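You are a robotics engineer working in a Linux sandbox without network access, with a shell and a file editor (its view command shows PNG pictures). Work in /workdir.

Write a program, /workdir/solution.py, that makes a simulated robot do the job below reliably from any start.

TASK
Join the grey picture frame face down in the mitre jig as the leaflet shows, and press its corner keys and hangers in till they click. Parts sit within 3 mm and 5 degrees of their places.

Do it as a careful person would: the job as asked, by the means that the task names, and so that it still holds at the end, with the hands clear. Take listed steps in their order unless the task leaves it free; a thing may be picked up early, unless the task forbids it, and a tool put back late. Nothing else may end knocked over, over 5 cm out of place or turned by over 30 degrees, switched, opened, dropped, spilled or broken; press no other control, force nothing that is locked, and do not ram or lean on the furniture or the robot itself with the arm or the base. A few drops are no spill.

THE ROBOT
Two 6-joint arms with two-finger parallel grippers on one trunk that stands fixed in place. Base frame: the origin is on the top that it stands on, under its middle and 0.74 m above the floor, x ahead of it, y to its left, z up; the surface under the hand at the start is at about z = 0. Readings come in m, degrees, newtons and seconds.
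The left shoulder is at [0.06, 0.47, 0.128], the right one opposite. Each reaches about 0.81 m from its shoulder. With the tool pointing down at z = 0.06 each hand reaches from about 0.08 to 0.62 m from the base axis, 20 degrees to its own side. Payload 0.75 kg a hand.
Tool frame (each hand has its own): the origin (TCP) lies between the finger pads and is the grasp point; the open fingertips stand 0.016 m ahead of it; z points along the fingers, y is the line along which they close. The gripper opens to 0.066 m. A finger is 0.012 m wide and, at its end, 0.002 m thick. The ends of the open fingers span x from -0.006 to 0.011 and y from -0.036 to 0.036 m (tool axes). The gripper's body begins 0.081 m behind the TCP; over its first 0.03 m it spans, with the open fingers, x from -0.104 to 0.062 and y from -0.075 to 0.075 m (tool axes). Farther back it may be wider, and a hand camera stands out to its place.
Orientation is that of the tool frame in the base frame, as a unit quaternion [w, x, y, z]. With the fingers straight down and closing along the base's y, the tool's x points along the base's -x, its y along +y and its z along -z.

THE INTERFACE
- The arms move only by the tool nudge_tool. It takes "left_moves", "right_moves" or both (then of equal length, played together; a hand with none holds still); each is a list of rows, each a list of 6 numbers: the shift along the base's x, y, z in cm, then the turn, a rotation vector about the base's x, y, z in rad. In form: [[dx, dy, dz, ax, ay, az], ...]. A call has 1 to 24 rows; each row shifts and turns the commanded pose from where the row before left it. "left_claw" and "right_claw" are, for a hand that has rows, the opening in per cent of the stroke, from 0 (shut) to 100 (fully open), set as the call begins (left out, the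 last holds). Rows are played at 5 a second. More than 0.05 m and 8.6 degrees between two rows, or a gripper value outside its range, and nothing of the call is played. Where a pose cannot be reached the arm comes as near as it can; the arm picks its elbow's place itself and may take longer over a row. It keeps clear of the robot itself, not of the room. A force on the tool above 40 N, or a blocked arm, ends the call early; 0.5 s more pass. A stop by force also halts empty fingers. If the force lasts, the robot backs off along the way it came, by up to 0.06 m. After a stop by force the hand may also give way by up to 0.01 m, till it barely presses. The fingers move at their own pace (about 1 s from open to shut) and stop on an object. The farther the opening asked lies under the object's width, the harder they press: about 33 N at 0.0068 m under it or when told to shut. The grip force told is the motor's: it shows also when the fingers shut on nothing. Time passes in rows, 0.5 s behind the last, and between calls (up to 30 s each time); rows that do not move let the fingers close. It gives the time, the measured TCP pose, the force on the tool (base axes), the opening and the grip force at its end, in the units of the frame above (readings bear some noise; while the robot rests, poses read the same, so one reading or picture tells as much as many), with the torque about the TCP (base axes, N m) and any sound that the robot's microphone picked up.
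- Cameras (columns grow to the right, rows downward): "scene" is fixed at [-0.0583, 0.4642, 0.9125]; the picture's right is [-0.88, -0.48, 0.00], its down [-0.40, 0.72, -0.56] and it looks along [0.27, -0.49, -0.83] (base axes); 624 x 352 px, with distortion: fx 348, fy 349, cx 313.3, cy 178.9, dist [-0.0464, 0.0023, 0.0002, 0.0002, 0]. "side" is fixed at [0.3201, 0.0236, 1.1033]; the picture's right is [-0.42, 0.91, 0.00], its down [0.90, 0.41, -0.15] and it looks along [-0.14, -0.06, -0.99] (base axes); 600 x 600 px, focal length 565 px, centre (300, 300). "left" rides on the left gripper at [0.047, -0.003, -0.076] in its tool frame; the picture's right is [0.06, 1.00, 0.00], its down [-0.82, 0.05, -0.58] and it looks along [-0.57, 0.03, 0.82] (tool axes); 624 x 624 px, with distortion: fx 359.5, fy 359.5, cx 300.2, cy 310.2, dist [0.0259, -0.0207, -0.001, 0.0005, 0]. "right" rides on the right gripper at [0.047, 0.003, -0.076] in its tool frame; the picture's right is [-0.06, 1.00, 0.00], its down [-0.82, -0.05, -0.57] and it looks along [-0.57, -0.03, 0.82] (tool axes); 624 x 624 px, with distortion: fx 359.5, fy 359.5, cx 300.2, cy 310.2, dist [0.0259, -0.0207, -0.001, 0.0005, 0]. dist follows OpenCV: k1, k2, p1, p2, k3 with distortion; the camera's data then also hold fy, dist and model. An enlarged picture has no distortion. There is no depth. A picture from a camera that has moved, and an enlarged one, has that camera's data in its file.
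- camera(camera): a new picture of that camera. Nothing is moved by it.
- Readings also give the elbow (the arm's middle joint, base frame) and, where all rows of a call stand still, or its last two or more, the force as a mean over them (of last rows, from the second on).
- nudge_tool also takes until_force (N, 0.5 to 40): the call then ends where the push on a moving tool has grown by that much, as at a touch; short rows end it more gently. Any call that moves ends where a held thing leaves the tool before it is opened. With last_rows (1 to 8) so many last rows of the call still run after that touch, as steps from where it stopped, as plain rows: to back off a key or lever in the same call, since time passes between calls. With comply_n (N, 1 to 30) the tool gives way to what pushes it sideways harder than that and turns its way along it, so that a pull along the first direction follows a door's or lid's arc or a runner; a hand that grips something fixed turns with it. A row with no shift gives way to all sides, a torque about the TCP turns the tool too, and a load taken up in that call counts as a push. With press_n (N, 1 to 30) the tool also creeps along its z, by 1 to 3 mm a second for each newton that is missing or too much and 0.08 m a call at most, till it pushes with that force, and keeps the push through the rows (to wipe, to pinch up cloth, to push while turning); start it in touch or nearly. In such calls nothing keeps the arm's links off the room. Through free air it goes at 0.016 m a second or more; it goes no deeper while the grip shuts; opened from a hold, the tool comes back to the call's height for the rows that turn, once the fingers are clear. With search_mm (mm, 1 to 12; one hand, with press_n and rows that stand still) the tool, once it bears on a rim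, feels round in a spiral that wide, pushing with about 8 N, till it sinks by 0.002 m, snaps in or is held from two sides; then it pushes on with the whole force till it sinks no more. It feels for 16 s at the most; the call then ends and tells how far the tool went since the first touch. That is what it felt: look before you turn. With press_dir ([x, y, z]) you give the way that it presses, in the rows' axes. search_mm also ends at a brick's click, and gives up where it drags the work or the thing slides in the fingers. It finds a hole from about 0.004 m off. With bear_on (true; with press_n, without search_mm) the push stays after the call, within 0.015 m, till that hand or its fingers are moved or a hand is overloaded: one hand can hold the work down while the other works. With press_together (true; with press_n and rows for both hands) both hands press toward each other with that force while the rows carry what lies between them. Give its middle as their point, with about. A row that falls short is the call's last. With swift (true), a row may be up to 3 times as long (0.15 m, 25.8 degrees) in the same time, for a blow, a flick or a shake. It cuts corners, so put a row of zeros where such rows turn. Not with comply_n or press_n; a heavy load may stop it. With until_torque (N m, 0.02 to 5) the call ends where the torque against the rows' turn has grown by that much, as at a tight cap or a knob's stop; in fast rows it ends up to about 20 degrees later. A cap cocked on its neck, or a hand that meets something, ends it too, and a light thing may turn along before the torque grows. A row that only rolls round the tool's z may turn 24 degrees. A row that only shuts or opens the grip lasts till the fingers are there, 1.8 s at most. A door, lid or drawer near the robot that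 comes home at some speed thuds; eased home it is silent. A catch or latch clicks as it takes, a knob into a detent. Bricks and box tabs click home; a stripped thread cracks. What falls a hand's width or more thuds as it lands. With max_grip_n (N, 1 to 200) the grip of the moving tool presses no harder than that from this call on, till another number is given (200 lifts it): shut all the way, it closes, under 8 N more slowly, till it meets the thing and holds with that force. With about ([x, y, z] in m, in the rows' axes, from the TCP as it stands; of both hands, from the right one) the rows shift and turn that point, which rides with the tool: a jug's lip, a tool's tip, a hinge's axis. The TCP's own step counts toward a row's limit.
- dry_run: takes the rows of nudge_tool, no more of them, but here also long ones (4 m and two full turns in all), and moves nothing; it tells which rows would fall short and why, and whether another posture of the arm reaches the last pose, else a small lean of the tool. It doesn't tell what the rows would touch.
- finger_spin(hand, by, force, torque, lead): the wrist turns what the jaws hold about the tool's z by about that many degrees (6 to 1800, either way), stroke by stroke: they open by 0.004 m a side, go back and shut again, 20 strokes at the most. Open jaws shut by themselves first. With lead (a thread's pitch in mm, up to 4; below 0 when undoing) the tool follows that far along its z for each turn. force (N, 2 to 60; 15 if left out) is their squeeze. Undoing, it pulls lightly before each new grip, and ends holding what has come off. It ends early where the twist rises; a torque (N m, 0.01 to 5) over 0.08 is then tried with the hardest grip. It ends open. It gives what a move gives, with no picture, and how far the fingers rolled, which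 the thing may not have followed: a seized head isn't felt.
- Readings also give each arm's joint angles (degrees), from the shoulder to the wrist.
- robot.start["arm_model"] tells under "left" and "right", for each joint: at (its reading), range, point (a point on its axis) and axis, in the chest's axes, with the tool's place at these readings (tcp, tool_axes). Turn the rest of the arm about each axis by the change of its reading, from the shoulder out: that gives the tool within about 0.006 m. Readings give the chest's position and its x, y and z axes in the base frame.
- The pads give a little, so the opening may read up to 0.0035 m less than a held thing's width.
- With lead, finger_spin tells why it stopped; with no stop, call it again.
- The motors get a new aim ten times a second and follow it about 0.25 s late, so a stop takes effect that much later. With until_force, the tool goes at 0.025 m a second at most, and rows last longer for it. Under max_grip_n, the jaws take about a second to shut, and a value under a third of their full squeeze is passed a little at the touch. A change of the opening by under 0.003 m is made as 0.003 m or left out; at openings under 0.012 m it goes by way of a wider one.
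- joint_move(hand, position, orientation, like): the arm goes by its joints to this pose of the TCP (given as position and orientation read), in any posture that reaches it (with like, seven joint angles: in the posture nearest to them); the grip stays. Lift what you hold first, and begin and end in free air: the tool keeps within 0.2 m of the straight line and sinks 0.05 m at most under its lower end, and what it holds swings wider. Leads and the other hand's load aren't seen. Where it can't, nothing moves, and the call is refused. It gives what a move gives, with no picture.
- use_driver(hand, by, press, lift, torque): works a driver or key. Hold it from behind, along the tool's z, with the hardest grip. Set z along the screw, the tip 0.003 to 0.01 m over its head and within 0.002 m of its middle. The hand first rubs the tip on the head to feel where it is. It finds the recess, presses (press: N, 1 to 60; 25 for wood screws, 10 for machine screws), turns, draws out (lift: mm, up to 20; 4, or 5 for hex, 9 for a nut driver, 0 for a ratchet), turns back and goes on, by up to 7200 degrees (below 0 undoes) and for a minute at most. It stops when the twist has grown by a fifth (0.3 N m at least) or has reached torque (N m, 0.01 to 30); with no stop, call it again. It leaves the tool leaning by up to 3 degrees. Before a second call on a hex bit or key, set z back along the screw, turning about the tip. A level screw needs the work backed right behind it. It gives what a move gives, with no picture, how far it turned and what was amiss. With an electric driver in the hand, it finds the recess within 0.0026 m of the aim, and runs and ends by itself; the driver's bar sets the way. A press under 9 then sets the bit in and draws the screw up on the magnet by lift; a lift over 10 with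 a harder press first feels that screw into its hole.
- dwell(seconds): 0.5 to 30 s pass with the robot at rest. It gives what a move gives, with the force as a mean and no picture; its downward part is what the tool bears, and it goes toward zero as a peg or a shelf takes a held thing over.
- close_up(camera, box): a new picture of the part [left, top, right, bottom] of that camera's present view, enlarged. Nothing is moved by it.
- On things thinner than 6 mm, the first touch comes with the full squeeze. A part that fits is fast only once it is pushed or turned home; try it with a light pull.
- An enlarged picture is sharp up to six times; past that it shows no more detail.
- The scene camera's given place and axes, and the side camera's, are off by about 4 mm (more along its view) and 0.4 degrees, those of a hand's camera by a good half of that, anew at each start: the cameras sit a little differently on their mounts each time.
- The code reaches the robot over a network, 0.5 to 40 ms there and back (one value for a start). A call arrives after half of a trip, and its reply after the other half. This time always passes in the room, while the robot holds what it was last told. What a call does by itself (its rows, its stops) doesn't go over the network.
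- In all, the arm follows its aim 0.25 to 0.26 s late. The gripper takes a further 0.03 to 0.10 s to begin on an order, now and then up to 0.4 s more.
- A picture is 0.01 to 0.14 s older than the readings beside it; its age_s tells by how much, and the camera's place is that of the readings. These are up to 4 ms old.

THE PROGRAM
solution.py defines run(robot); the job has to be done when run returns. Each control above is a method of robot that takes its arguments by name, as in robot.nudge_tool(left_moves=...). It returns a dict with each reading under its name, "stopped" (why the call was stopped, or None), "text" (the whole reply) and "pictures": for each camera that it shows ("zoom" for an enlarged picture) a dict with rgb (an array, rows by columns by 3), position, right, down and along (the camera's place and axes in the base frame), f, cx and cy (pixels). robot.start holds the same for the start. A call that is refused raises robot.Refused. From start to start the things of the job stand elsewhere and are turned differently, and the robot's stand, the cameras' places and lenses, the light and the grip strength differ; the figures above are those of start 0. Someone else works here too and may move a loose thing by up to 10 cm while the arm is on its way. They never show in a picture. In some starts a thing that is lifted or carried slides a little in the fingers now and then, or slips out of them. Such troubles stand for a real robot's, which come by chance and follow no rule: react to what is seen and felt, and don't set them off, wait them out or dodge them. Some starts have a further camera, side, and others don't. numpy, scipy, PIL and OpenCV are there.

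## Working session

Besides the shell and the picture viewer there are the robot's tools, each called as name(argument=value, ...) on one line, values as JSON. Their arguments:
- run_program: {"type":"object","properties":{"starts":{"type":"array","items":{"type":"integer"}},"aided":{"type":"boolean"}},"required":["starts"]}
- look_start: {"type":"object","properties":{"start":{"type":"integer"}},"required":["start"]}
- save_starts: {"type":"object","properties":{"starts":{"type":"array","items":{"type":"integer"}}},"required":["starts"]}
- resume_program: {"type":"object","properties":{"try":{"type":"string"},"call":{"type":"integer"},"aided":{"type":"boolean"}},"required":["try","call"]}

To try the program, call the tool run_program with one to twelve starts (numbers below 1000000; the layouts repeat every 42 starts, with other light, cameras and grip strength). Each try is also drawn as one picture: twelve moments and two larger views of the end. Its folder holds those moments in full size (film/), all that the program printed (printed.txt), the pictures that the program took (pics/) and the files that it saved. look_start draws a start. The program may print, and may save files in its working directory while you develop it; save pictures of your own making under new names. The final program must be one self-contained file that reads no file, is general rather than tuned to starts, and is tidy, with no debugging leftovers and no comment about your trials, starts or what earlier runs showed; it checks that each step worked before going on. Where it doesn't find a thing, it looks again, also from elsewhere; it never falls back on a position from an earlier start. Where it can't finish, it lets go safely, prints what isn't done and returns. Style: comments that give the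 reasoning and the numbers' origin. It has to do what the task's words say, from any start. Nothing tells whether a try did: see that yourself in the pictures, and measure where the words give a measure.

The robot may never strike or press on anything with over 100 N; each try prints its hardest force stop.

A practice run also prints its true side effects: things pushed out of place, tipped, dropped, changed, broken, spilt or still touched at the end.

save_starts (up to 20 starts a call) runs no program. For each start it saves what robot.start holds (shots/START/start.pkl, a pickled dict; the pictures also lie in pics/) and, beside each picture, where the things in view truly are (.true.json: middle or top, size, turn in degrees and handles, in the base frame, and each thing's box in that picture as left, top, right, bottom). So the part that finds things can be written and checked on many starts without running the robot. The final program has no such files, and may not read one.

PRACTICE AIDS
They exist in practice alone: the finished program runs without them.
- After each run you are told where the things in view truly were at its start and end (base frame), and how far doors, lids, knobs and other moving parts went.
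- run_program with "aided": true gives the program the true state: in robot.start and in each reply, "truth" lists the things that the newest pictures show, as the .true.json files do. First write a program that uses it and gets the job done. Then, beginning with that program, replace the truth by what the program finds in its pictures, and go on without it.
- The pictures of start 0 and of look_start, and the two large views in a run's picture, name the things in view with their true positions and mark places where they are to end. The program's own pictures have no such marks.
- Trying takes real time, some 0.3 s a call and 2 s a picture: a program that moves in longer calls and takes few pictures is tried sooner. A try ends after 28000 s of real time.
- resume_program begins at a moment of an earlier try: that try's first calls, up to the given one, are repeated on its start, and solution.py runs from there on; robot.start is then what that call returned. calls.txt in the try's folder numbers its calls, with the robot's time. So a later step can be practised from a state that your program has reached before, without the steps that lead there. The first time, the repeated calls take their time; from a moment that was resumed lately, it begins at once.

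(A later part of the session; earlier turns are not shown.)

```bash
cd /workdir; cat src/30_vision* src/40_chain* src/45_calibration* src/47_relief*
```

```text
# ----------------------------------------------------------------------------- pictures

# Brightness, red over green and green over blue. Taken of logarithms, a shadow only shifts the
# first, and a colour cast only shifts the other two.
TONES = np.float32([[1 / 3, 1 / 3, 1 / 3], [1, -1, 0], [0, 1, -1]])

# The least and the greatest tones of each colour, less those of the table top in the same camera.
COLOURS = {"orange": ((-1.6, 0.38, -9), (9, 9, 9)),
           "wood": ((-1.3, 0.035, 0.02), (9, 0.3, 9)),
           "grey": ((-1.5, -0.135, -0.22), (9, -0.06, -0.11)),
           "white": ((-0.9, -0.06, -0.15), (9, 0.02, -0.055)),
           "brass": ((-2.2, 0.01, 0.45), (9, 0.44, 9))}


class View:
    """A picture, freed of lens distortion."""

    def __init__(self, picture):
        rgb = picture["rgb"]
        self.f = picture["f"]
        self.centre = np.array([picture["cx"], picture["cy"]]) - 0.5
        self.valid = np.ones(rgb.shape[:2], np.uint8)
        if "dist" in picture:
            given, wanted = (np.array([[self.f, 0, self.centre[0]], [0, fy, self.centre[1]], [0, 0, 1]])
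                             for fy in (picture["fy"], self.f))
            maps = cv2.initUndistortRectifyMap(given, np.asarray(picture["dist"]), None, wanted,
                                               rgb.shape[1::-1], cv2.CV_32FC1)
            rgb = cv2.remap(rgb, *maps, cv2.INTER_CUBIC, borderMode=cv2.BORDER_REPLICATE)
            self.valid = cv2.remap(self.valid, *maps, cv2.INTER_NEAREST)
        self.rgb = rgb
        axes = np.array([picture["right"], picture["down"], picture["along"]]).T
        self.pose = pose(picture["position"], Rotation.from_matrix(axes).as_matrix())
        self.soft = cv2.GaussianBlur(rgb.astype(np.float32), (0, 0), 0.7) + 8
        self.tones = cv2.transform(np.log(self.soft), TONES)
        self.table, self.masks = None, {}

    def mask(self, colour):
        """From 0 to 1, how surely each pixel has the colour."""
        if colour not in self.masks:
            tones = cv2.GaussianBlur(self.tones, (0, 0), 0.8) - self.table
            least, most = np.float32(COLOURS[colour])
            inside = (np.minimum(tones - least, most - tones) / np.float32([0.3, 0.03, 0.04])).min(2)
            self.masks[colour] = cv2.GaussianBlur(np.clip(inside + 0.5, 0, 1), (0, 0), 0.8)
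        return self.masks[colour]

    def project(self, points):
        """Pixels of points given in the camera's frame."""
        return np.clip(points[..., :2] / np.maximum(points[..., 2:], 1e-3) * self.f + self.centre, -2e4, 2e4)

    def rays(self, pixels):
        flat = (np.asarray(pixels, float) - self.centre) / self.f
        return np.concatenate([flat, np.ones_like(flat[..., :1])], -1)

    def shows(self, pixels):
        return sample(self.valid, np.r_[pixels, [(0, 0)]][:, None], cv2.INTER_NEAREST)[:-1, 0] > 0

    def silhouette(self, solids, T, grow=0):
        """The pixels covered by convex solids that stand at T in the camera's frame."""
        image = np.zeros_like(self.valid)
        for corners in solids:
            points = apply(T, corners)
            points = points[points[:, 2] > 0.005]
            if len(points) > 2:
                outline = cv2.convexHull((self.project(points) * 8).round().astype(np.int32))
                cv2.fillConvexPoly(image, outline, 1, shift=3)
        return cv2.dilate(image, np.ones((2 * grow + 1,) * 2)) > 0


def sample(image, pixels, how=cv2.INTER_LINEAR, border=cv2.BORDER_CONSTANT):
    return cv2.remap(image, pixels.astype(np.float32), None, how, borderMode=border)


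def visible_edges(view, shape, T, covers=(), outline=False):
    """The edge points of shape, at T in the camera's frame, that the picture should show.

    Gives their numbers, their pixels, and the edges' normals in the picture, pointing outward."""
    index, across = shape.edges(inv(T)[:3, 3], outline)
    points = apply(T, shape.points[index])
    seen = (points[:, 2] > 0.02) & view.shows(view.project(points))
    # Drawn 4 mm nearer, the points aren't hidden by what they rest on if the pose is a little off.
    for other, place in covers:
        back = inv(place)
        seen[seen] = ~other.hides(back[:3, 3], apply(back, (points - 4 * MM * unit(points))[seen]))
    index, across = index[seen], across[seen]
    pixels, ahead, outside = (view.project(apply(T, shape.points[index] + 1e-5 * step))
                              for step in (0, shape.tangents[index], across))
    normals = unit((ahead - pixels)[:, ::-1] * [1, -1] + 1e-12)
    normals *= np.where((normals * (outside - pixels)).sum(1) < 0, -1, 1)[:, None]
    return index, pixels, normals


def edge_candidates(view, pixels, normals, rim, reach, mask):
    """Offsets and weights of the picture's edges along each normal.

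    On a hole's rim only steps into the dark count; elsewhere, with a mask, only steps out of it."""
    steps = np.arange(-reach - 1, reach + 2, dtype=float)
    line = pixels[:, None] + steps[:, None] * normals[:, None]
    sideways = (normals[:, ::-1] * [1, -1])[:, None]

    def along(image):
        return sum(sample(image, line + s * sideways, border=cv2.BORDER_REPLICATE) for s in (-1.5, 0, 1.5)) / 3
    profile = along(view.soft)
    change = (np.gradient(profile, axis=1) / profile) @ TONES.T
    # Hue counts double: shadows have none. 0.012 a pixel is about three times the grain.
    strength = np.sqrt(change ** 2 @ np.float32([1, 4, 4])) / 0.012
    strength[rim] = np.maximum(-change[rim, :, 0], 0) / 0.03
    # An edge lies where the plain values change fastest, not their logarithms.
    steep = strength * profile.mean(2)
    if mask is not None:
        steep[~rim] = strength[~rim] = np.maximum(-np.gradient(along(mask), axis=1), 0)[~rim] / 0.02
    before, here, after, strength = steep[:, :-2], steep[:, 1:-1], steep[:, 2:], strength[:, 1:-1]
    peak = (here > before) & (here >= after) & (strength > 1)
    peak &= sample(view.valid, line[:, 1:-1], cv2.INTER_NEAREST) > 0
    offsets = steps[1:-1] + 0.5 * (after - before) / np.maximum(2 * here - before - after, 1e-6) * peak
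    weights = peak * strength ** 2 / (strength ** 2 + 9)
    best = np.argsort(-weights, axis=1)[:, :6]
    return np.take_along_axis(offsets, best, 1), np.take_along_axis(weights, best, 1)


class Fit:
    """A shape's pose in the camera's frame, its covariance, and how well the edges agree."""

    def __init__(self, T, cov, score=0.0, count=0):
        self.T, self.cov, self.score, self.count = T, cov, score, count


def edge_motion(view, T, points, normals):
    """How many pixels each edge point moves along its normal for a small change of the pose T."""
    inside = apply(T, points)
    pull = np.c_[normals, -(normals * inside[:, :2]).sum(1) / inside[:, 2]] * view.f / inside[:, 2:]
    pull = pull @ T[:3, :3]
    return np.c_[pull, np.cross(points, pull)]


def fit_edges(view, shape, prior, cov, covers=(), mask=None, widest=99):
    """Moves shape from its prior pose onto the picture's edges.

    Each point looks for its edge in a band as wide as the prior is unsure of it, and the bands
    narrow down to a pixel. While they are wide, only the holes and the colour mask's outline are used."""
    T, stiffness = prior, np.linalg.inv(cov)
    index, _, normals = visible_edges(view, shape, T, covers)
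    if len(index) < 8:
        return Fit(T, cov)
    J = edge_motion(view, T, shape.points[index], normals)
    unsure = np.sqrt(((J @ cov) * J).sum(1).mean())
    widest = np.clip(unsure, 2, widest)
    for band in np.geomspace(widest, 0.5, 2 + int(1.5 * np.log2(widest))):
        coarse = mask is not None and band > 2
        index, pixels, normals = visible_edges(view, shape, T, covers, coarse)
        if len(index) < 8:
            return Fit(T, cov)
        J = edge_motion(view, T, shape.points[index], normals)
        width = np.hypot(0.9, band * np.sqrt(((J @ cov) * J).sum(1)) / unsure)
        offsets, weights = edge_candidates(view, pixels, normals, shape.rim[index],
                                           int(min(2.5 * width.max() + 2, 90)), mask if coarse else None)
        # Neighbouring points err alike, so all of them count as some sixty independent ones.
        share = 1 / apply(T, shape.points[index])[:, 2]
        share /= share.sum()
        trust = share * min(len(index), 60) / (0.25 + 0.1 * width ** 2)
        away, change = difference(T, prior), np.zeros(6)
        for _ in range(8):
            match = weights * np.exp(-0.5 * ((offsets - (J @ change)[:, None]) / width[:, None]) ** 2)
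            total = match.sum(1) + 1e-9
            goal = (match * offsets).sum(1) / total
            weighted = J.T * (trust * total / (total + 0.15))
            info = weighted @ J
            change = np.linalg.solve(info + stiffness, weighted @ goal - stiffness @ away)
        T = T @ motion(change)
    return Fit(T, np.linalg.inv(info + stiffness), share @ match.max(1), len(index))


def best_fit(view, shape, covers, tries):
    """Fits from several beginnings (handicap, prior, covariance, mask, widest band), the likeliest first.

    Highlights and dark faces can mislead a free fit, so it has to win by its handicap."""
    fits = []
    for handicap, prior, cov, mask, widest in tries:
        if fits and max(fit.score for _, fit in fits) > 0.85 - handicap:
            break
        fit = fit_edges(view, shape, prior, cov, covers, mask, widest)
        fit.attempt = len(fits)
        fits.append((fit.score - handicap, fit))
    say('     tries', ' '.join('%.2f' % fit.score for _, fit in fits))  #DBG
    return max(fits, key=lambda pair: pair[0])[1]


# ----------------------------------------------------------------------------- an arm's geometry

class Chain:
    """Waist, shoulder, elbow and a three-axis wrist, sized from the robot's own description.

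    The left arm is the right one's mirror image; here the angles of both count the same way."""

    def __init__(self, start, side):
        model = start["arm_model"][side]
        _, shoulder, _, elbow, _, wrist, _ = np.array(model["point"])
        self.shoulder = shoulder + start["chest position"]
        self.upper, self.fore = norm(elbow - shoulder), norm(wrist - elbow)
        self.hand = norm(model["tcp"] - wrist)
        # The upper arm is cranked: at a reading of zero it leans forward by this much.
        outward = np.cross(model["axis"][1], Z) @ (elbow - shoulder)
        self.crank = np.arctan2(outward, (elbow - shoulder)[2]) - model["at"][1] * DEG
        self.limits = np.delete(model["range"], 2, axis=0) * DEG

    def links(self, q):
        """The tool's pose at joint angles q (one set or many), the elbow's place and the wrist's."""
        waist = about(Z, q[..., 0])
        elbow = self.shoulder + (waist @ about(Y, q[..., 1] + self.crank))[..., 2] * self.upper
        forearm = waist @ about(Y, q[..., 1] + q[..., 2])
        wrist = elbow + forearm[..., 2] * self.fore
        R = forearm @ about(Z, q[..., 3]) @ about(Y, q[..., 4]) @ about(Z, q[..., 5])
        return pose(wrist + R[..., 2] * self.hand, R), elbow, wrist

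    def forward(self, q):
        return self.links(q)[0]

    def joints(self, T, least=16):
        """The elbow-up angles for a tool pose (or many). Where that is too far, the elbow stays bent by
        least degrees: once straight, it may fold the wrong way."""
        x, y, z = np.moveaxis(T[..., :3, 3] - T[..., :3, 2] * self.hand - self.shoulder, -1, 0)
        bend = np.arccos(np.clip((x * x + y * y + z * z - self.upper ** 2 - self.fore ** 2)
                                 / (2 * self.upper * self.fore), -1, np.cos(least * DEG)))
        lean = np.arctan2(np.hypot(x, y), z) - np.arctan2(self.fore * np.sin(bend),
                                                          self.upper + self.fore * np.cos(bend))
        waist = np.arctan2(y, x)
        W = (about(Z, waist) @ about(Y, lean + bend)).swapaxes(-1, -2) @ T[..., :3, :3]
        return np.stack([waist, lean - self.crank, bend + self.crank, np.arctan2(W[..., 1, 2], W[..., 0, 2]),
                         np.arccos(np.clip(W[..., 2, 2], -1, 1)), np.arctan2(W[..., 2, 1], -W[..., 2, 0])], -1)

    def within(self, q):
        return np.clip(q, self.limits[:, 0] + 3 * DEG, self.limits[:, 1] - 3 * DEG)

    def leverage(self, q):
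        """How far (m) the arm's weight hangs out from the shoulder, the elbow and two wrist axes."""
        T, elbow, wrist = self.links(q)
        outward = about(Z, q[..., 0])[..., 0]
        forearm = about(Z, q[..., 0]) @ about(Y, q[..., 1] + q[..., 2])
        pitch_axis = (forearm @ about(Z, q[..., 3]))[..., 1]
        hang = 0.09 * T[..., :3, 2]
        turning = np.cross(hang, -Z)
        return np.stack([((wrist + hang / 2 - self.shoulder) * outward).sum(-1),
                         ((wrist + hang / 2 - elbow) * outward).sum(-1),
                         (turning * forearm[..., 2]).sum(-1), (turning * pitch_axis).sum(-1)], -1)

    def strain(self, q):
        """A cost for postures near a limit or a straight wrist, infinite at them, and for a stretched arm,
        whose elbow turns small errors of the aim into large ones of height."""
        room = np.minimum(np.minimum(q - self.limits[:, 0], self.limits[:, 1] - q).min(-1), q[..., 4] - 12 * DEG)
        bend = q[..., 2] - self.crank
        cost = (10 * DEG / np.maximum(room, DEG)) ** 2 + (28 * DEG / np.maximum(bend, DEG)) ** 4
        return np.where((room > 6 * DEG) & (bend > 19 * DEG), cost, np.inf)


# ----------------------------------------------------------------------------- where the cameras truly are

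class Calibration:
    """A Kalman filter over each arm's errors and the place (x, y, yaw) of each landmark.

    An arm's errors are an offset of each joint, a sag under its own weight, the camera's seat on
    its mount, and a small wander for all else, which is forgotten as the hand moves on."""

    WANDER = np.r_[[0.5 * MM] * 3, [0.12 * DEG] * 3]
    DOUBT = np.r_[[3 * DEG] * 5, 5 * DEG, [3 * DEG] * 4, [2.5 * MM] * 3, [0.4 * DEG] * 3, WANDER]
    LANDMARK_DOUBT = [30 * MM, 30 * MM, 8 * DEG]
    # What is tried where a landmark fits badly: a handicap, and by how many mm the arm may be further
    # off than thought and the landmark may have been pushed.
    SURPRISES = (0, 0, 0), (0.1, 2, 1.5), (0.25, 2, 15)

    def __init__(self, chains):
        size = len(self.DOUBT)
        self.chains = chains
        self.slots = {side: slice(k * size, (k + 1) * size) for k, side in enumerate(chains)}
        self.state, self.doubt = np.zeros(size * len(chains)), np.tile(self.DOUBT, len(chains))
        self.seen_from = {}
        self.forget()

    def forget(self):
        """Keeps the estimates as a first guess, so that the same pictures can be gone through again."""
        self.cov = np.diag(self.doubt ** 2)

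    def add(self, name, T):
        self.slots[name] = slice(len(self.state), len(self.state) + 3)
        self.state = np.r_[self.state, T[:2, 3], np.arctan2(T[1, 0], T[0, 0])]
        self.doubt = np.r_[self.doubt, self.LANDMARK_DOUBT]
        self.cov = block_diag(self.cov, np.diag(np.square(self.LANDMARK_DOUBT)))

    def landmark(self, name, state=None):
        x, y, yaw = (self.state if state is None else state)[self.slots[name]]
        return pose((x, y, 0), about(Z, yaw))

    def _errors(self, side, q, state):
        """What has to be added to the joint readings q, and the camera's pose in the tool's frame."""
        own = state[self.slots[side]]
        sag = own[6:10] * self.chains[side].leverage(q + own[:6])
        return own[:6] + sag @ np.eye(6)[1:5], MOUNTS[side] @ motion(own[10:16] + own[16:])

    def camera(self, side, q, state=None):
        offsets, mount = self._errors(side, q, self.state if state is None else state)
        return self.chains[side].forward(q + offsets) @ mount

    def joints(self, side, camera):
        """The readings at which the camera has this pose (or many)."""
        q = true = self.chains[side].joints(camera @ inv(self._errors(side, np.zeros(6), self.state)[1]))
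        for _ in range(2):
            q = true - self._errors(side, q, self.state)[0]
        return q

    def move(self, side, q):
        """Lets the wander fade: to a third over 0.1 m, with a radian counting as 0.2 m."""
        T = self.chains[side].forward(q)
        way = difference(T, self.seen_from.get(side, T))
        kept = np.exp(-(norm(way[:3]) + 0.2 * norm(way[3:])) / 0.1)
        wander = np.arange(self.slots[side].stop - 6, self.slots[side].stop)
        self.state[wander] *= kept
        self.cov[wander] *= kept
        self.cov[:, wander] *= kept
        self.cov[wander, wander] += (1 - kept ** 2) * self.WANDER ** 2
        self.seen_from[side] = T

    def expect(self, side, q, name, fixed):
        """For each surprise: its handicap, the landmark's pose in the camera's frame and its covariance,
        its gain on the state, and the state's covariance. A camera that another landmark has just fixed
        is not to blame for a surprise."""
        def seen(state):
            return inv(self.camera(side, q, state)) @ self.landmark(name, state)
        T, H = seen(self.state), np.zeros((6, len(self.state)))
        for k in np.r_[self.slots[side], self.slots[name]]:
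            H[:, k] = difference(seen(self.state + 1e-5 * (np.arange(len(self.state)) == k)), T) / 1e-5
        for handicap, wander, push in self.SURPRISES:
            extra = np.zeros(len(self.state))
            extra[self.slots[side]][-6:-3] = 0 if fixed else wander * MM
            extra[self.slots[name]] = push * MM, push * MM, 0.3 * push * DEG
            doubt = self.cov + np.diag(extra ** 2)
            cov = H @ doubt @ H.T + spread(0.3, 0.1)
            yield handicap, T, cov, np.linalg.solve(cov, H @ doubt).T, doubt

    def correct(self, expected, fit):
        _, T, cov, gain, doubt = expected
        self.state = self.state + gain @ difference(fit.T, T)
        self.cov = doubt - gain @ (cov - fit.cov) @ gain.T
        self.cov = (self.cov + self.cov.T) / 2


# ----------------------------------------------------------------------------- what is in the way

class Relief:
    """The height of what stands on the table, on a 2 mm grid."""

    CELL, CORNER, SIZE = 2 * MM, np.array([-0.2, -0.85]), (500, 850)

    def __init__(self, things):
        self.heights = {0: np.zeros(self.SIZE, np.float32)}
        for shape, T in things:
            for corners, faces in zip(shape.solids, shape.faces):
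                corners, normals = apply(T, corners), faces[:, :3] @ T[:3, :3].T
                covered = np.zeros(self.SIZE, np.uint8)
                cv2.fillConvexPoly(covered, cv2.convexHull(self.cells(corners)[:, ::-1].copy()), 1)
                i, j = np.nonzero(covered)
                flat, up = np.c_[i, j] * self.CELL + self.CORNER, normals[:, 2] > 0.05
                top = (normals[up] @ T[:3, 3] - faces[up, 3] - flat @ normals[up, :2].T) / normals[up, 2]
                top = np.clip(top.min(1), corners[:, 2].min(), corners[:, 2].max())
                self.heights[0][i, j] = np.maximum(self.heights[0][i, j], top)

    def cells(self, points):
        cells = ((points[..., :2] - self.CORNER) / self.CELL).round().astype(np.int32)
        return np.clip(cells, 0, np.int32(self.SIZE) - 1)

    def under(self, points, margin=0):
        """The greatest height within margin (mm) of each point; with a negative margin, the least."""
        if margin not in self.heights:
            disc = cv2.getStructuringElement(cv2.MORPH_ELLIPSE, (abs(margin) + 1,) * 2)
            self.heights[margin] = (cv2.dilate if margin > 0 else cv2.erode)(self.heights[0], disc)
        cells = self.cells(points)
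        return self.heights[margin][cells[..., 0], cells[..., 1]]

    def clearance(self, poses, points, margin):
        """How high the lowest of the points stays above the relief, at each pose."""
        points = apply(poses, points)
        return (points[..., 2] - self.under(points, margin)).min(-1)


WEDGE, BODY = Shape(finger(1)[:1], 3), Shape(HAND_BODY, 22)


def hand_points(opening):
    """Points on the hand's edges: those on the fingers' wedges, closest near the tips, and the rest."""
    near = WEDGE.points[:, 2] > -14 * MM
    tips, rest = (np.vstack(points) + Y * opening / 2 for points in (
        (WEDGE.corners, WEDGE.points[near], WEDGE.points[~near][::3]), (np.multiply(finger(1)[1], MM),)))
    return np.vstack([tips, tips * [1, -1, 1]]), np.vstack([rest, rest * [1, -1, 1], BODY.corners, BODY.points])
```

```bash
cd /workdir; cat src/50_arm* src/55_search*
```

```text
# ----------------------------------------------------------------------------- moving an arm

# The hand pointing straight down, with its camera towards the robot.
DOWN = np.diag([-1.0, 1.0, -1.0])
HAND = np.eye(4)


def outlet(hand):
    """The steepest way up that runs along the jaws' faces, so that they clear what lies between them."""
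    return unit(Z - hand[2, 1] * hand[:3, 1])


class Arm:
    """One arm. Friction leaves each joint a dead band, which every move takes up beforehand."""

    # How far the shoulder, the elbow and two wrist joints hang under their aims for each m of leverage,
    # fitted to where long moves end.
    DROOP = np.array([2.9, 1.0, 4.0, 4.0]) * DEG
    SUBSETS = np.array(list(itertools.product((1, 0), repeat=6))[:-1])

    def __init__(self, robot, side, calibration):
        self.robot, self.side, self.calibration = robot, side, calibration
        self.chain = calibration.chains[side]
        self.tips = inv(MOUNTS[side]) @ TIP  # the hand's frame in the camera's
        self.slack = np.zeros(6)  # how far each joint's aim lies beyond where it stands
        self.load, self.width = None, 0  # the part in the fingers, and the opening at which they met it
        self.table = None  # the table top's tones in this arm's camera
        self.clicked = self.short = False  # whether a click was heard, and whether a row fell short
        self.blocked = []  # postures that the robot could not take without meeting itself
        self.read(robot.start)

    def read(self, reply):
        w, *axis = reply[self.side + "_orientation"]
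        tool = pose(reply[self.side + "_position"], Rotation.from_quat([*axis, w]).as_matrix())
        self.q = self.chain.joints(tool, least=2)
        if abs(abs(reply[self.side + "_joint angles"][3]) - self.q[2] / DEG) > 4: say('  ELBOW', reply[self.side + "_joint angles"], self.q / DEG)  #DBG
        self.opening = reply[self.side + "_opening"]
        self.force = np.array(reply[self.side + "_contact_force"])

    def camera(self, q=None):
        return self.calibration.camera(self.side, self.q if q is None else q)

    def hand(self, q=None):
        return self.camera(q) @ self.tips

    def joints(self, hand):
        return self.calibration.joints(self.side, hand @ inv(self.tips))

    def view(self, picture):
        """The picture as a view from where the arm now stands, with the fingers blanked out."""
        view = View(picture)
        view.arm, view.q, view.pose, view.table = self, self.q, self.camera(), self.table
        view.valid[view.silhouette([solid * MM for solid in fingers(self.opening)], self.tips, 5)] = 0
        return view

    def find_fingers(self, pictures):
        """Measures where the open fingers stand in front of the camera.

        Taking each pixel's brightest over several pictures leaves them dark on a light ground."""
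        view = View(dict(pictures[0], rgb=np.max([picture["rgb"] for picture in pictures], axis=0)))
        wedges = Shape(fingers(self.opening)[::2], 1)
        view.valid *= view.silhouette([wedges.points[wedges.points[:, 2] > -32 * MM]], self.tips, 15)
        dark = np.clip((self.table[0] - 0.5 - view.tones[..., 0]) * 2, 0, 1)
        fit = fit_edges(view, wedges, self.tips, spread(3, 0.3, inv(self.tips)), mask=cv2.GaussianBlur(dark, (0, 0), 1))
        say('    fingers', self.side, '%.2f' % fit.score, difference(fit.T, self.tips) / np.r_[[MM] * 3, [DEG] * 3])  #DBG
        self.tips = fit.T

    def jacobian(self, local):
        """The change of the frame local (given in the hand's frame) for a turn of each joint."""
        now = self.hand() @ local
        return np.array([difference(T @ local, now) for T in self.hand(self.q + 1e-5 * np.eye(6))]).T / 1e-5

    def band(self, q):
        """Half of each joint's dead band, measured by small moves; the shoulder's grows with its load."""
        return np.array([0.19, 0.55 + 1.3 * self.chain.leverage(q)[0], 0.3, 0.14, 0.2, 0.16]) * DEG

    def strain(self, q):
        return self.chain.strain(q) + sum(8 * np.exp(-(norm(q - other) / (25 * DEG)) ** 2) for other in self.blocked)

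    def play(self, aims, opening=None):
        """Plays the joint aims as rows, then two still rows, in which the joints creep to rest."""
        rows, aims = [], np.array(aims)
        poses = self.chain.forward(aims - self.chain.leverage(aims) * self.DROOP @ np.eye(6)[1:5])
        for A, B in zip(poses, poses[1:]):
            row = np.r_[100 * (B - A)[:3, 3], rotvec(B[:3, :3] @ A[:3, :3].T)]
            count = 1 + int(max(norm(row[:3]) / 4.5, norm(row[3:]) / (8 * DEG)))
            rows += [(row / count).tolist()] * count
        rows += [[0.0] * 6] * 2
        claw = {} if opening is None else {self.side + "_claw": float(np.clip(100 * opening / STROKE, 0, 100))}
        for first in range(0, len(rows), 24):
            stopped = self.nudge(rows[first:first + 24], **claw)
            if stopped:
                raise Trouble(f"the {self.side} arm was {stopped}")

    def nudge(self, rows, **options):
        reply = self.robot.nudge_tool(**{self.side + "_moves": rows}, **options)
        self.read(reply)
        self.clicked |= any(sound in str(reply.get("heard")) for sound in ("snap", "click"))
        self.short |= "out of reach" in reply["text"]
        hear(reply)  #DBG
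        if reply["stopped"]:
            self.slack = np.zeros(6)
        return reply["stopped"]

    def drive(self, path, opening=None, learn=0.5):
        """Takes the joints along a path, each with the lead that gets it over its dead band.

        The share learn of the miss is put down to a shift of the bands, which is given; the rest is chance."""
        start, band = self.q, self.band(path[-1])
        aims, lead = [start + self.slack], np.clip(self.slack, -band, band)
        for last, goal in zip([start, *path], path):
            lead = np.where(abs(goal - last) > 0.01 * DEG, np.sign(goal - last) * band, lead)
            aims.append(goal + lead)
        self.short = False
        self.play(aims, opening)
        # Where a row falls short, the aim stays behind with the hand.
        shift = max(learn, self.short) * (path[-1] - self.q)
        self.slack = aims[-1] - self.q - shift
        if self.short: say('  SHORT', (self.hand(path[-1]) - self.hand())[:3, 3] / MM, self.q / DEG)  #DBG
        if self.short and norm((self.hand(path[-1]) - self.hand())[:3, 3]) > 7 * MM:
            self.blocked.append(path[-1])
            raise Trouble(f"the {self.side} arm can't reach that pose")
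        return shift

    def grip(self, opening):
        start = self.q
        self.play([start], opening)
        for _ in range(4):
            before = self.opening
            self.play([start])
            if abs(self.opening - before) < 0.2 * MM:
                break
        self.slack = self.slack + start - self.q

    def settle(self, local, goal, tolerance, tries=8, learn=0.5):
        """Brings the frame local (in the hand's frame) to goal, within six tolerances (mm, degrees).

        Each aim is some 0.4 mm and 0.1 degrees off by chance, which a joint left in its dead band doesn't
        follow, so each step uses the joints that promise the least error. If the aim runs 8 mm (10 N)
        ahead of the hand, something is in the way and the push is taken back. Gives the error left."""
        scale, pushed = np.r_[[MM] * 3, [DEG] * 3], np.zeros(6)
        for attempt in range(tries + 1):
            error = difference(goal, self.hand() @ local) / scale
            J = self.jacobian(local) / scale[:, None]
            say('      settle', attempt, error, '%.1f' % norm(J[:3] @ pushed), self.force)  #DBG
            if norm(J[:3] @ pushed) > 8:
                self.slack = self.slack + pushed
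                self.drive([self.q], learn=0)
                break
            if (abs(error) < tolerance).all() or attempt == tries:
                break
            chance = np.c_[np.linalg.inv(self.jacobian(HAND)) * scale * np.repeat([0.4, 0.1], 3), 0.12 * np.diag(self.band(self.q))]
            J, wanted = J / np.c_[tolerance] * self.SUBSETS[:, None], error / tolerance
            steps = np.linalg.pinv(J) @ wanted * self.SUBSETS
            cost = norm((J @ steps[..., None])[..., 0] - wanted) ** 2 + ((J @ chance) ** 2).sum((1, 2))
            step = steps[cost.argmin()] if norm(error[:3]) < 12 else self.joints(goal @ inv(local)) - self.q
            pushed += self.drive([self.q + step], learn=learn)
        return error

    def lift(self, height, way=Z):
        steps = np.linspace(0, height, 2 + int(height / (10 * MM)))[1:]
        self.drive(self.chain.within(self.joints(shifted(self.hand(), np.outer(steps, way)))))

    def twist(self, point, rise):
        """Turns to and fro nine times about the upright through point, rising as it goes."""
        turns = np.radians(np.tile([10, 20, 30, 20, 10, 0, -10, -20, -30, -20, -10, 0], 9))
        way = pose(point + np.outer(np.linspace(0, rise, len(turns)), Z), about(Z, turns)) @ pose(-point) @ self.hand()
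        self.drive(self.chain.within(self.joints(way)))

    def seek(self):
        """Feels in a 4 mm spiral for the holes under the part that is held, then pushes it in with 22 N,
        which with the joints' friction stays short of the stop at 40 N."""
        start = self.hand()  #DBG
        self.nudge([[0.0] * 6] * 4, press_n=22, search_mm=4, press_dir=[0, 0, -1])
        self.slack = np.zeros(6)
        say('  seek', (self.hand() - start)[:3, 3] / MM, self.force, self.clicked)  #DBG

    def press(self):
        """Pushes straight down till it has clicked and lies firm, or with 35 N: a push fit takes up to 25 N
        and the joints' friction the rest. The soft arm adds 1 to 3 N for each mm that its aim goes lower.

        Tells whether the full force was reached."""
        self.clicked, start = False, self.hand()
        self.drive([self.joints(shifted(start, -3 * MM * Z))], learn=0)
        aim = self.q + self.slack
        down = self.joints(shifted(self.hand(), -3 * MM * Z)) - self.joints(self.hand())
        try:
            while self.force[2] < (20 if self.clicked else 35) and (start - self.hand())[2, 3] < 16 * MM:
                self.play([aim, aim := aim + down])
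                say('      press', (self.hand() - start)[:3, 3] / MM, self.force, self.clicked)  #DBG
                if norm(aim - self.q) > 20 * norm(down):
                    break
        except Trouble:
            return True
        firm = self.force[2] >= 35
        self.play([aim, self.q])
        self.slack = np.zeros(6)
        return firm

    def points(self, opening):
        """Points all over the hand and what it holds."""
        held = [apply(self.load.T, self.load.shape.corners), apply(self.load.T, self.load.shape.points[::4])] \
            if self.load else []
        return np.vstack([*hand_points(opening), *held])

    def crowding(self, points):
        """A cost for each set of the hand's points near the camera pole or the arm's own turret. The robot
        stops them some 15 mm from the one's axis and 85 mm from the other's."""
        turret = (points - self.chain.shoulder) * [1, 1, 0] + np.maximum(points - self.chain.shoulder, 0) * Z
        room = np.minimum(norm(points[..., :2]) - 15 * MM, norm(turret) - 85 * MM).min(-1)
        return np.clip(8 - room / (2.5 * MM), 0, 20)

    def travel(self, goal, relief, opening=None):
        """Straight up, over the relief with 20 mm to spare, and straight down to the hand pose goal."""
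        end = self.joints(goal)
        way = self.hand(np.linspace(self.q, end, 30))
        length = norm(np.diff(way[:, :3, 3], axis=0)).sum()
        turn = sum(angle(inv(A) @ B) for A, B in zip(way, way[1:]))
        way = self.hand(np.linspace(self.q, end, 2 + int(max(length / (30 * MM), turn / (6.5 * DEG)))))
        points = np.vstack([self.points(self.opening), *hand_points(opening or self.opening)])
        heights, raised = way[:, 2, 3], way
        for _ in range(3):  # the joints' limits bend a raised path, which may then have to go higher still
            heights = heights - np.minimum(relief.clearance(raised, points, 20) - 20 * MM, 0)
            heights = np.minimum(np.maximum.accumulate(heights), np.maximum.accumulate(heights[::-1])[::-1])
            path = self.chain.within(self.joints(shifted(way, np.outer(heights - way[:, 2, 3], Z))))
            raised = self.hand(path)
        rise, fall = heights[0] - way[0, 2, 3], heights[-1] - way[-1, 2, 3]
        if rise > MM:
            self.lift(rise)
        self.drive(path[1:], opening, 0.8)
        if fall > MM:
            steps = np.linspace(fall, 0, 2 + int(fall / (15 * MM)))[1:]
            self.drive(self.chain.within(self.joints(shifted(goal, np.outer(steps, Z)))))

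    def viewpoint(self, point, distance, relief, avoid, side):
        """A hand pose that shows point between the open fingers, from as near the direction side as is easy.

        It keeps away from the camera poses in avoid. Gives its cost too."""
        outward = unit((point - self.chain.shoulder) * [1, 1, 0])
        R = (about(np.cross(outward, Z), np.radians([0, 15, 30, 45]))[:, None, None]
             @ about(Z, np.radians(np.arange(0, 360, 20)))[:, None]
             @ about(Y, np.radians([-10, 5, 20])) @ DOWN).reshape(-1, 3, 3)
        sight = unit(self.tips[:3, 3] - 0.01 * Y)
        hands = pose(point - R @ apply(inv(self.tips), sight * distance), R)
        q = self.joints(hands)
        slant = np.arccos(np.minimum(-R @ self.tips[:3, :3].T @ sight @ side, 1))
        cost = self.strain(q) + (slant / (25 * DEG)) ** 2 + 0.15 * norm(q - self.q) + 0.1 * q[:, 5] ** 2
        points = self.points(STROKE)
        cost += np.where(relief.clearance(hands, points, 20) < 20 * MM, np.inf, self.crowding(apply(hands, points)))
        for camera in avoid:
            other = camera @ self.tips
            apart = norm((hands - other)[:, :3, 3]) / 0.1 + norm((hands - other)[:, :3, 1])
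            cost += 2 * np.exp(-apart ** 2)
        return hands[np.argmin(cost)], cost.min()


# ----------------------------------------------------------------------------- finding a shape in a picture

GRID = np.stack(np.meshgrid(np.arange(0.02, 0.66, 2 * MM), np.arange(-0.62, 0.62, 2 * MM), [0.0],
                            indexing="ij"), -1)[:, :, 0]


def top_view(view, image, height):
    """The image as it lies on a level plane, on a 2 mm grid over the table; zero where it is unseen."""
    return sample(image, view.project(apply(inv(view.pose), GRID + Z * height)))


def table_tones(views):
    """The table top's tones: it has the commonest hue among the brighter pixels around the work."""
    near = (abs(GRID[..., 0] - 0.265) < 0.165) & (abs(GRID[..., 1]) < 0.5)
    tones = np.vstack([top_view(view, view.tones, 0)[near & (top_view(view, view.valid, 0) > 0)] for view in views])
    tones = tones[tones[:, 0] > np.median(tones[:, 0]) - 0.2]
    counts, red, yellow = np.histogram2d(tones[:, 1], tones[:, 2], 120, [(-0.6, 0.6), (-0.4, 0.8)])
    i, j = np.unravel_index(cv2.GaussianBlur(counts, (0, 0), 2).argmax(), counts.shape)
    return np.median(tones[norm(tones[:, 1:] - (red[i], yellow[j]) - 0.005) < 0.04], axis=0)


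def stencil(shape, T):
    """The footprint of shape at T, about the origin, as +1, with a 6 mm rim of -1/2 around it."""
    half = int(norm(apply(T, shape.corners)[:, :2]).max() / (2 * MM)) + 4
    image = np.zeros((2 * half + 1,) * 2, np.float32)
    for corners in shape.solids[:shape.count]:
        cells = (apply(T, corners)[:, 1::-1] / (2 * MM) + half) * 8
        cv2.fillConvexPoly(image, cv2.convexHull(cells.round().astype(np.int32)), 1, shift=3)
    return 1.5 * image - 0.5 * cv2.dilate(image, np.ones((7, 7)))


def guesses(view, colour, height, rests, free):
    """Places where the free pixels of a colour match a footprint, as (shape, pose), the best first.

    rests lists the shapes and their attitudes. Scores count the area that is explained, so a
    long shape beats a short one that would fit inside it."""
    signed = top_view(view, (2 * view.mask(colour) - 1) * free, height)
    least = 0.2 * (stencil(*rests[-1]) > 0).sum()
    cells = np.argwhere(cv2.medianBlur(signed, 3) > 0)
    if len(cells) < least:
        return []
    rim = int(rests[0][0].radius / (2 * MM))
    window = tuple(map(slice, np.maximum(cells.min(0) - rim, 0), cells.max(0) + rim))
    signed, places, found = signed[window], GRID[window], []
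    for shape, T in rests:
        score = cv2.filter2D(signed, -1, stencil(shape, T), borderType=cv2.BORDER_CONSTANT)
        peaks = (score == cv2.dilate(score, np.ones((15, 15)))) & (score > least)
        found += [(s, shape, shifted(T, place)) for s, place in zip(score[peaks], places[peaks])]
    return [(shape, T) for _, shape, T in sorted(found, key=lambda guess: -guess[0])]


def outline_match(view, shape, T, colour, covers=()):
    """How well the colour ends at the outline of shape (from -1 to 1), and the share of it in sight."""
    index, pixels, normals = visible_edges(view, shape, T, covers, outline=True)
    outer = ~shape.rim[index]
    if outer.sum() < 8:
        return 0.0, 0.0
    inside, outside = (sample(view.mask(colour), (pixels + step * normals)[outer, None]) for step in (-2.5, 3))
    return (inside - outside).mean(), len(index) / len(shape.edges(inv(T)[:3, 3], outline=True)[0])


def identify(view, shape, T):
    """Which moulding of that length lies at T, by its holes; None if they aren't all plain to see."""
    drilled, plain = (m for _, m, _ in MOULDINGS if m.radius == shape.radius)
    pixels = view.project(apply(T, drilled.holes[:, None] + np.outer([0, -8, 8], X * MM)))
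    bright = sample(view.tones, pixels)[..., 0]
    dark = bright[:, 1:].min(1) - bright[:, 0] > 0.3
    if view.shows(pixels.reshape(-1, 2)).all() and dark[:2].all() and dark[2] == dark[3]:
        return drilled if dark[2] else plain
    return None
```

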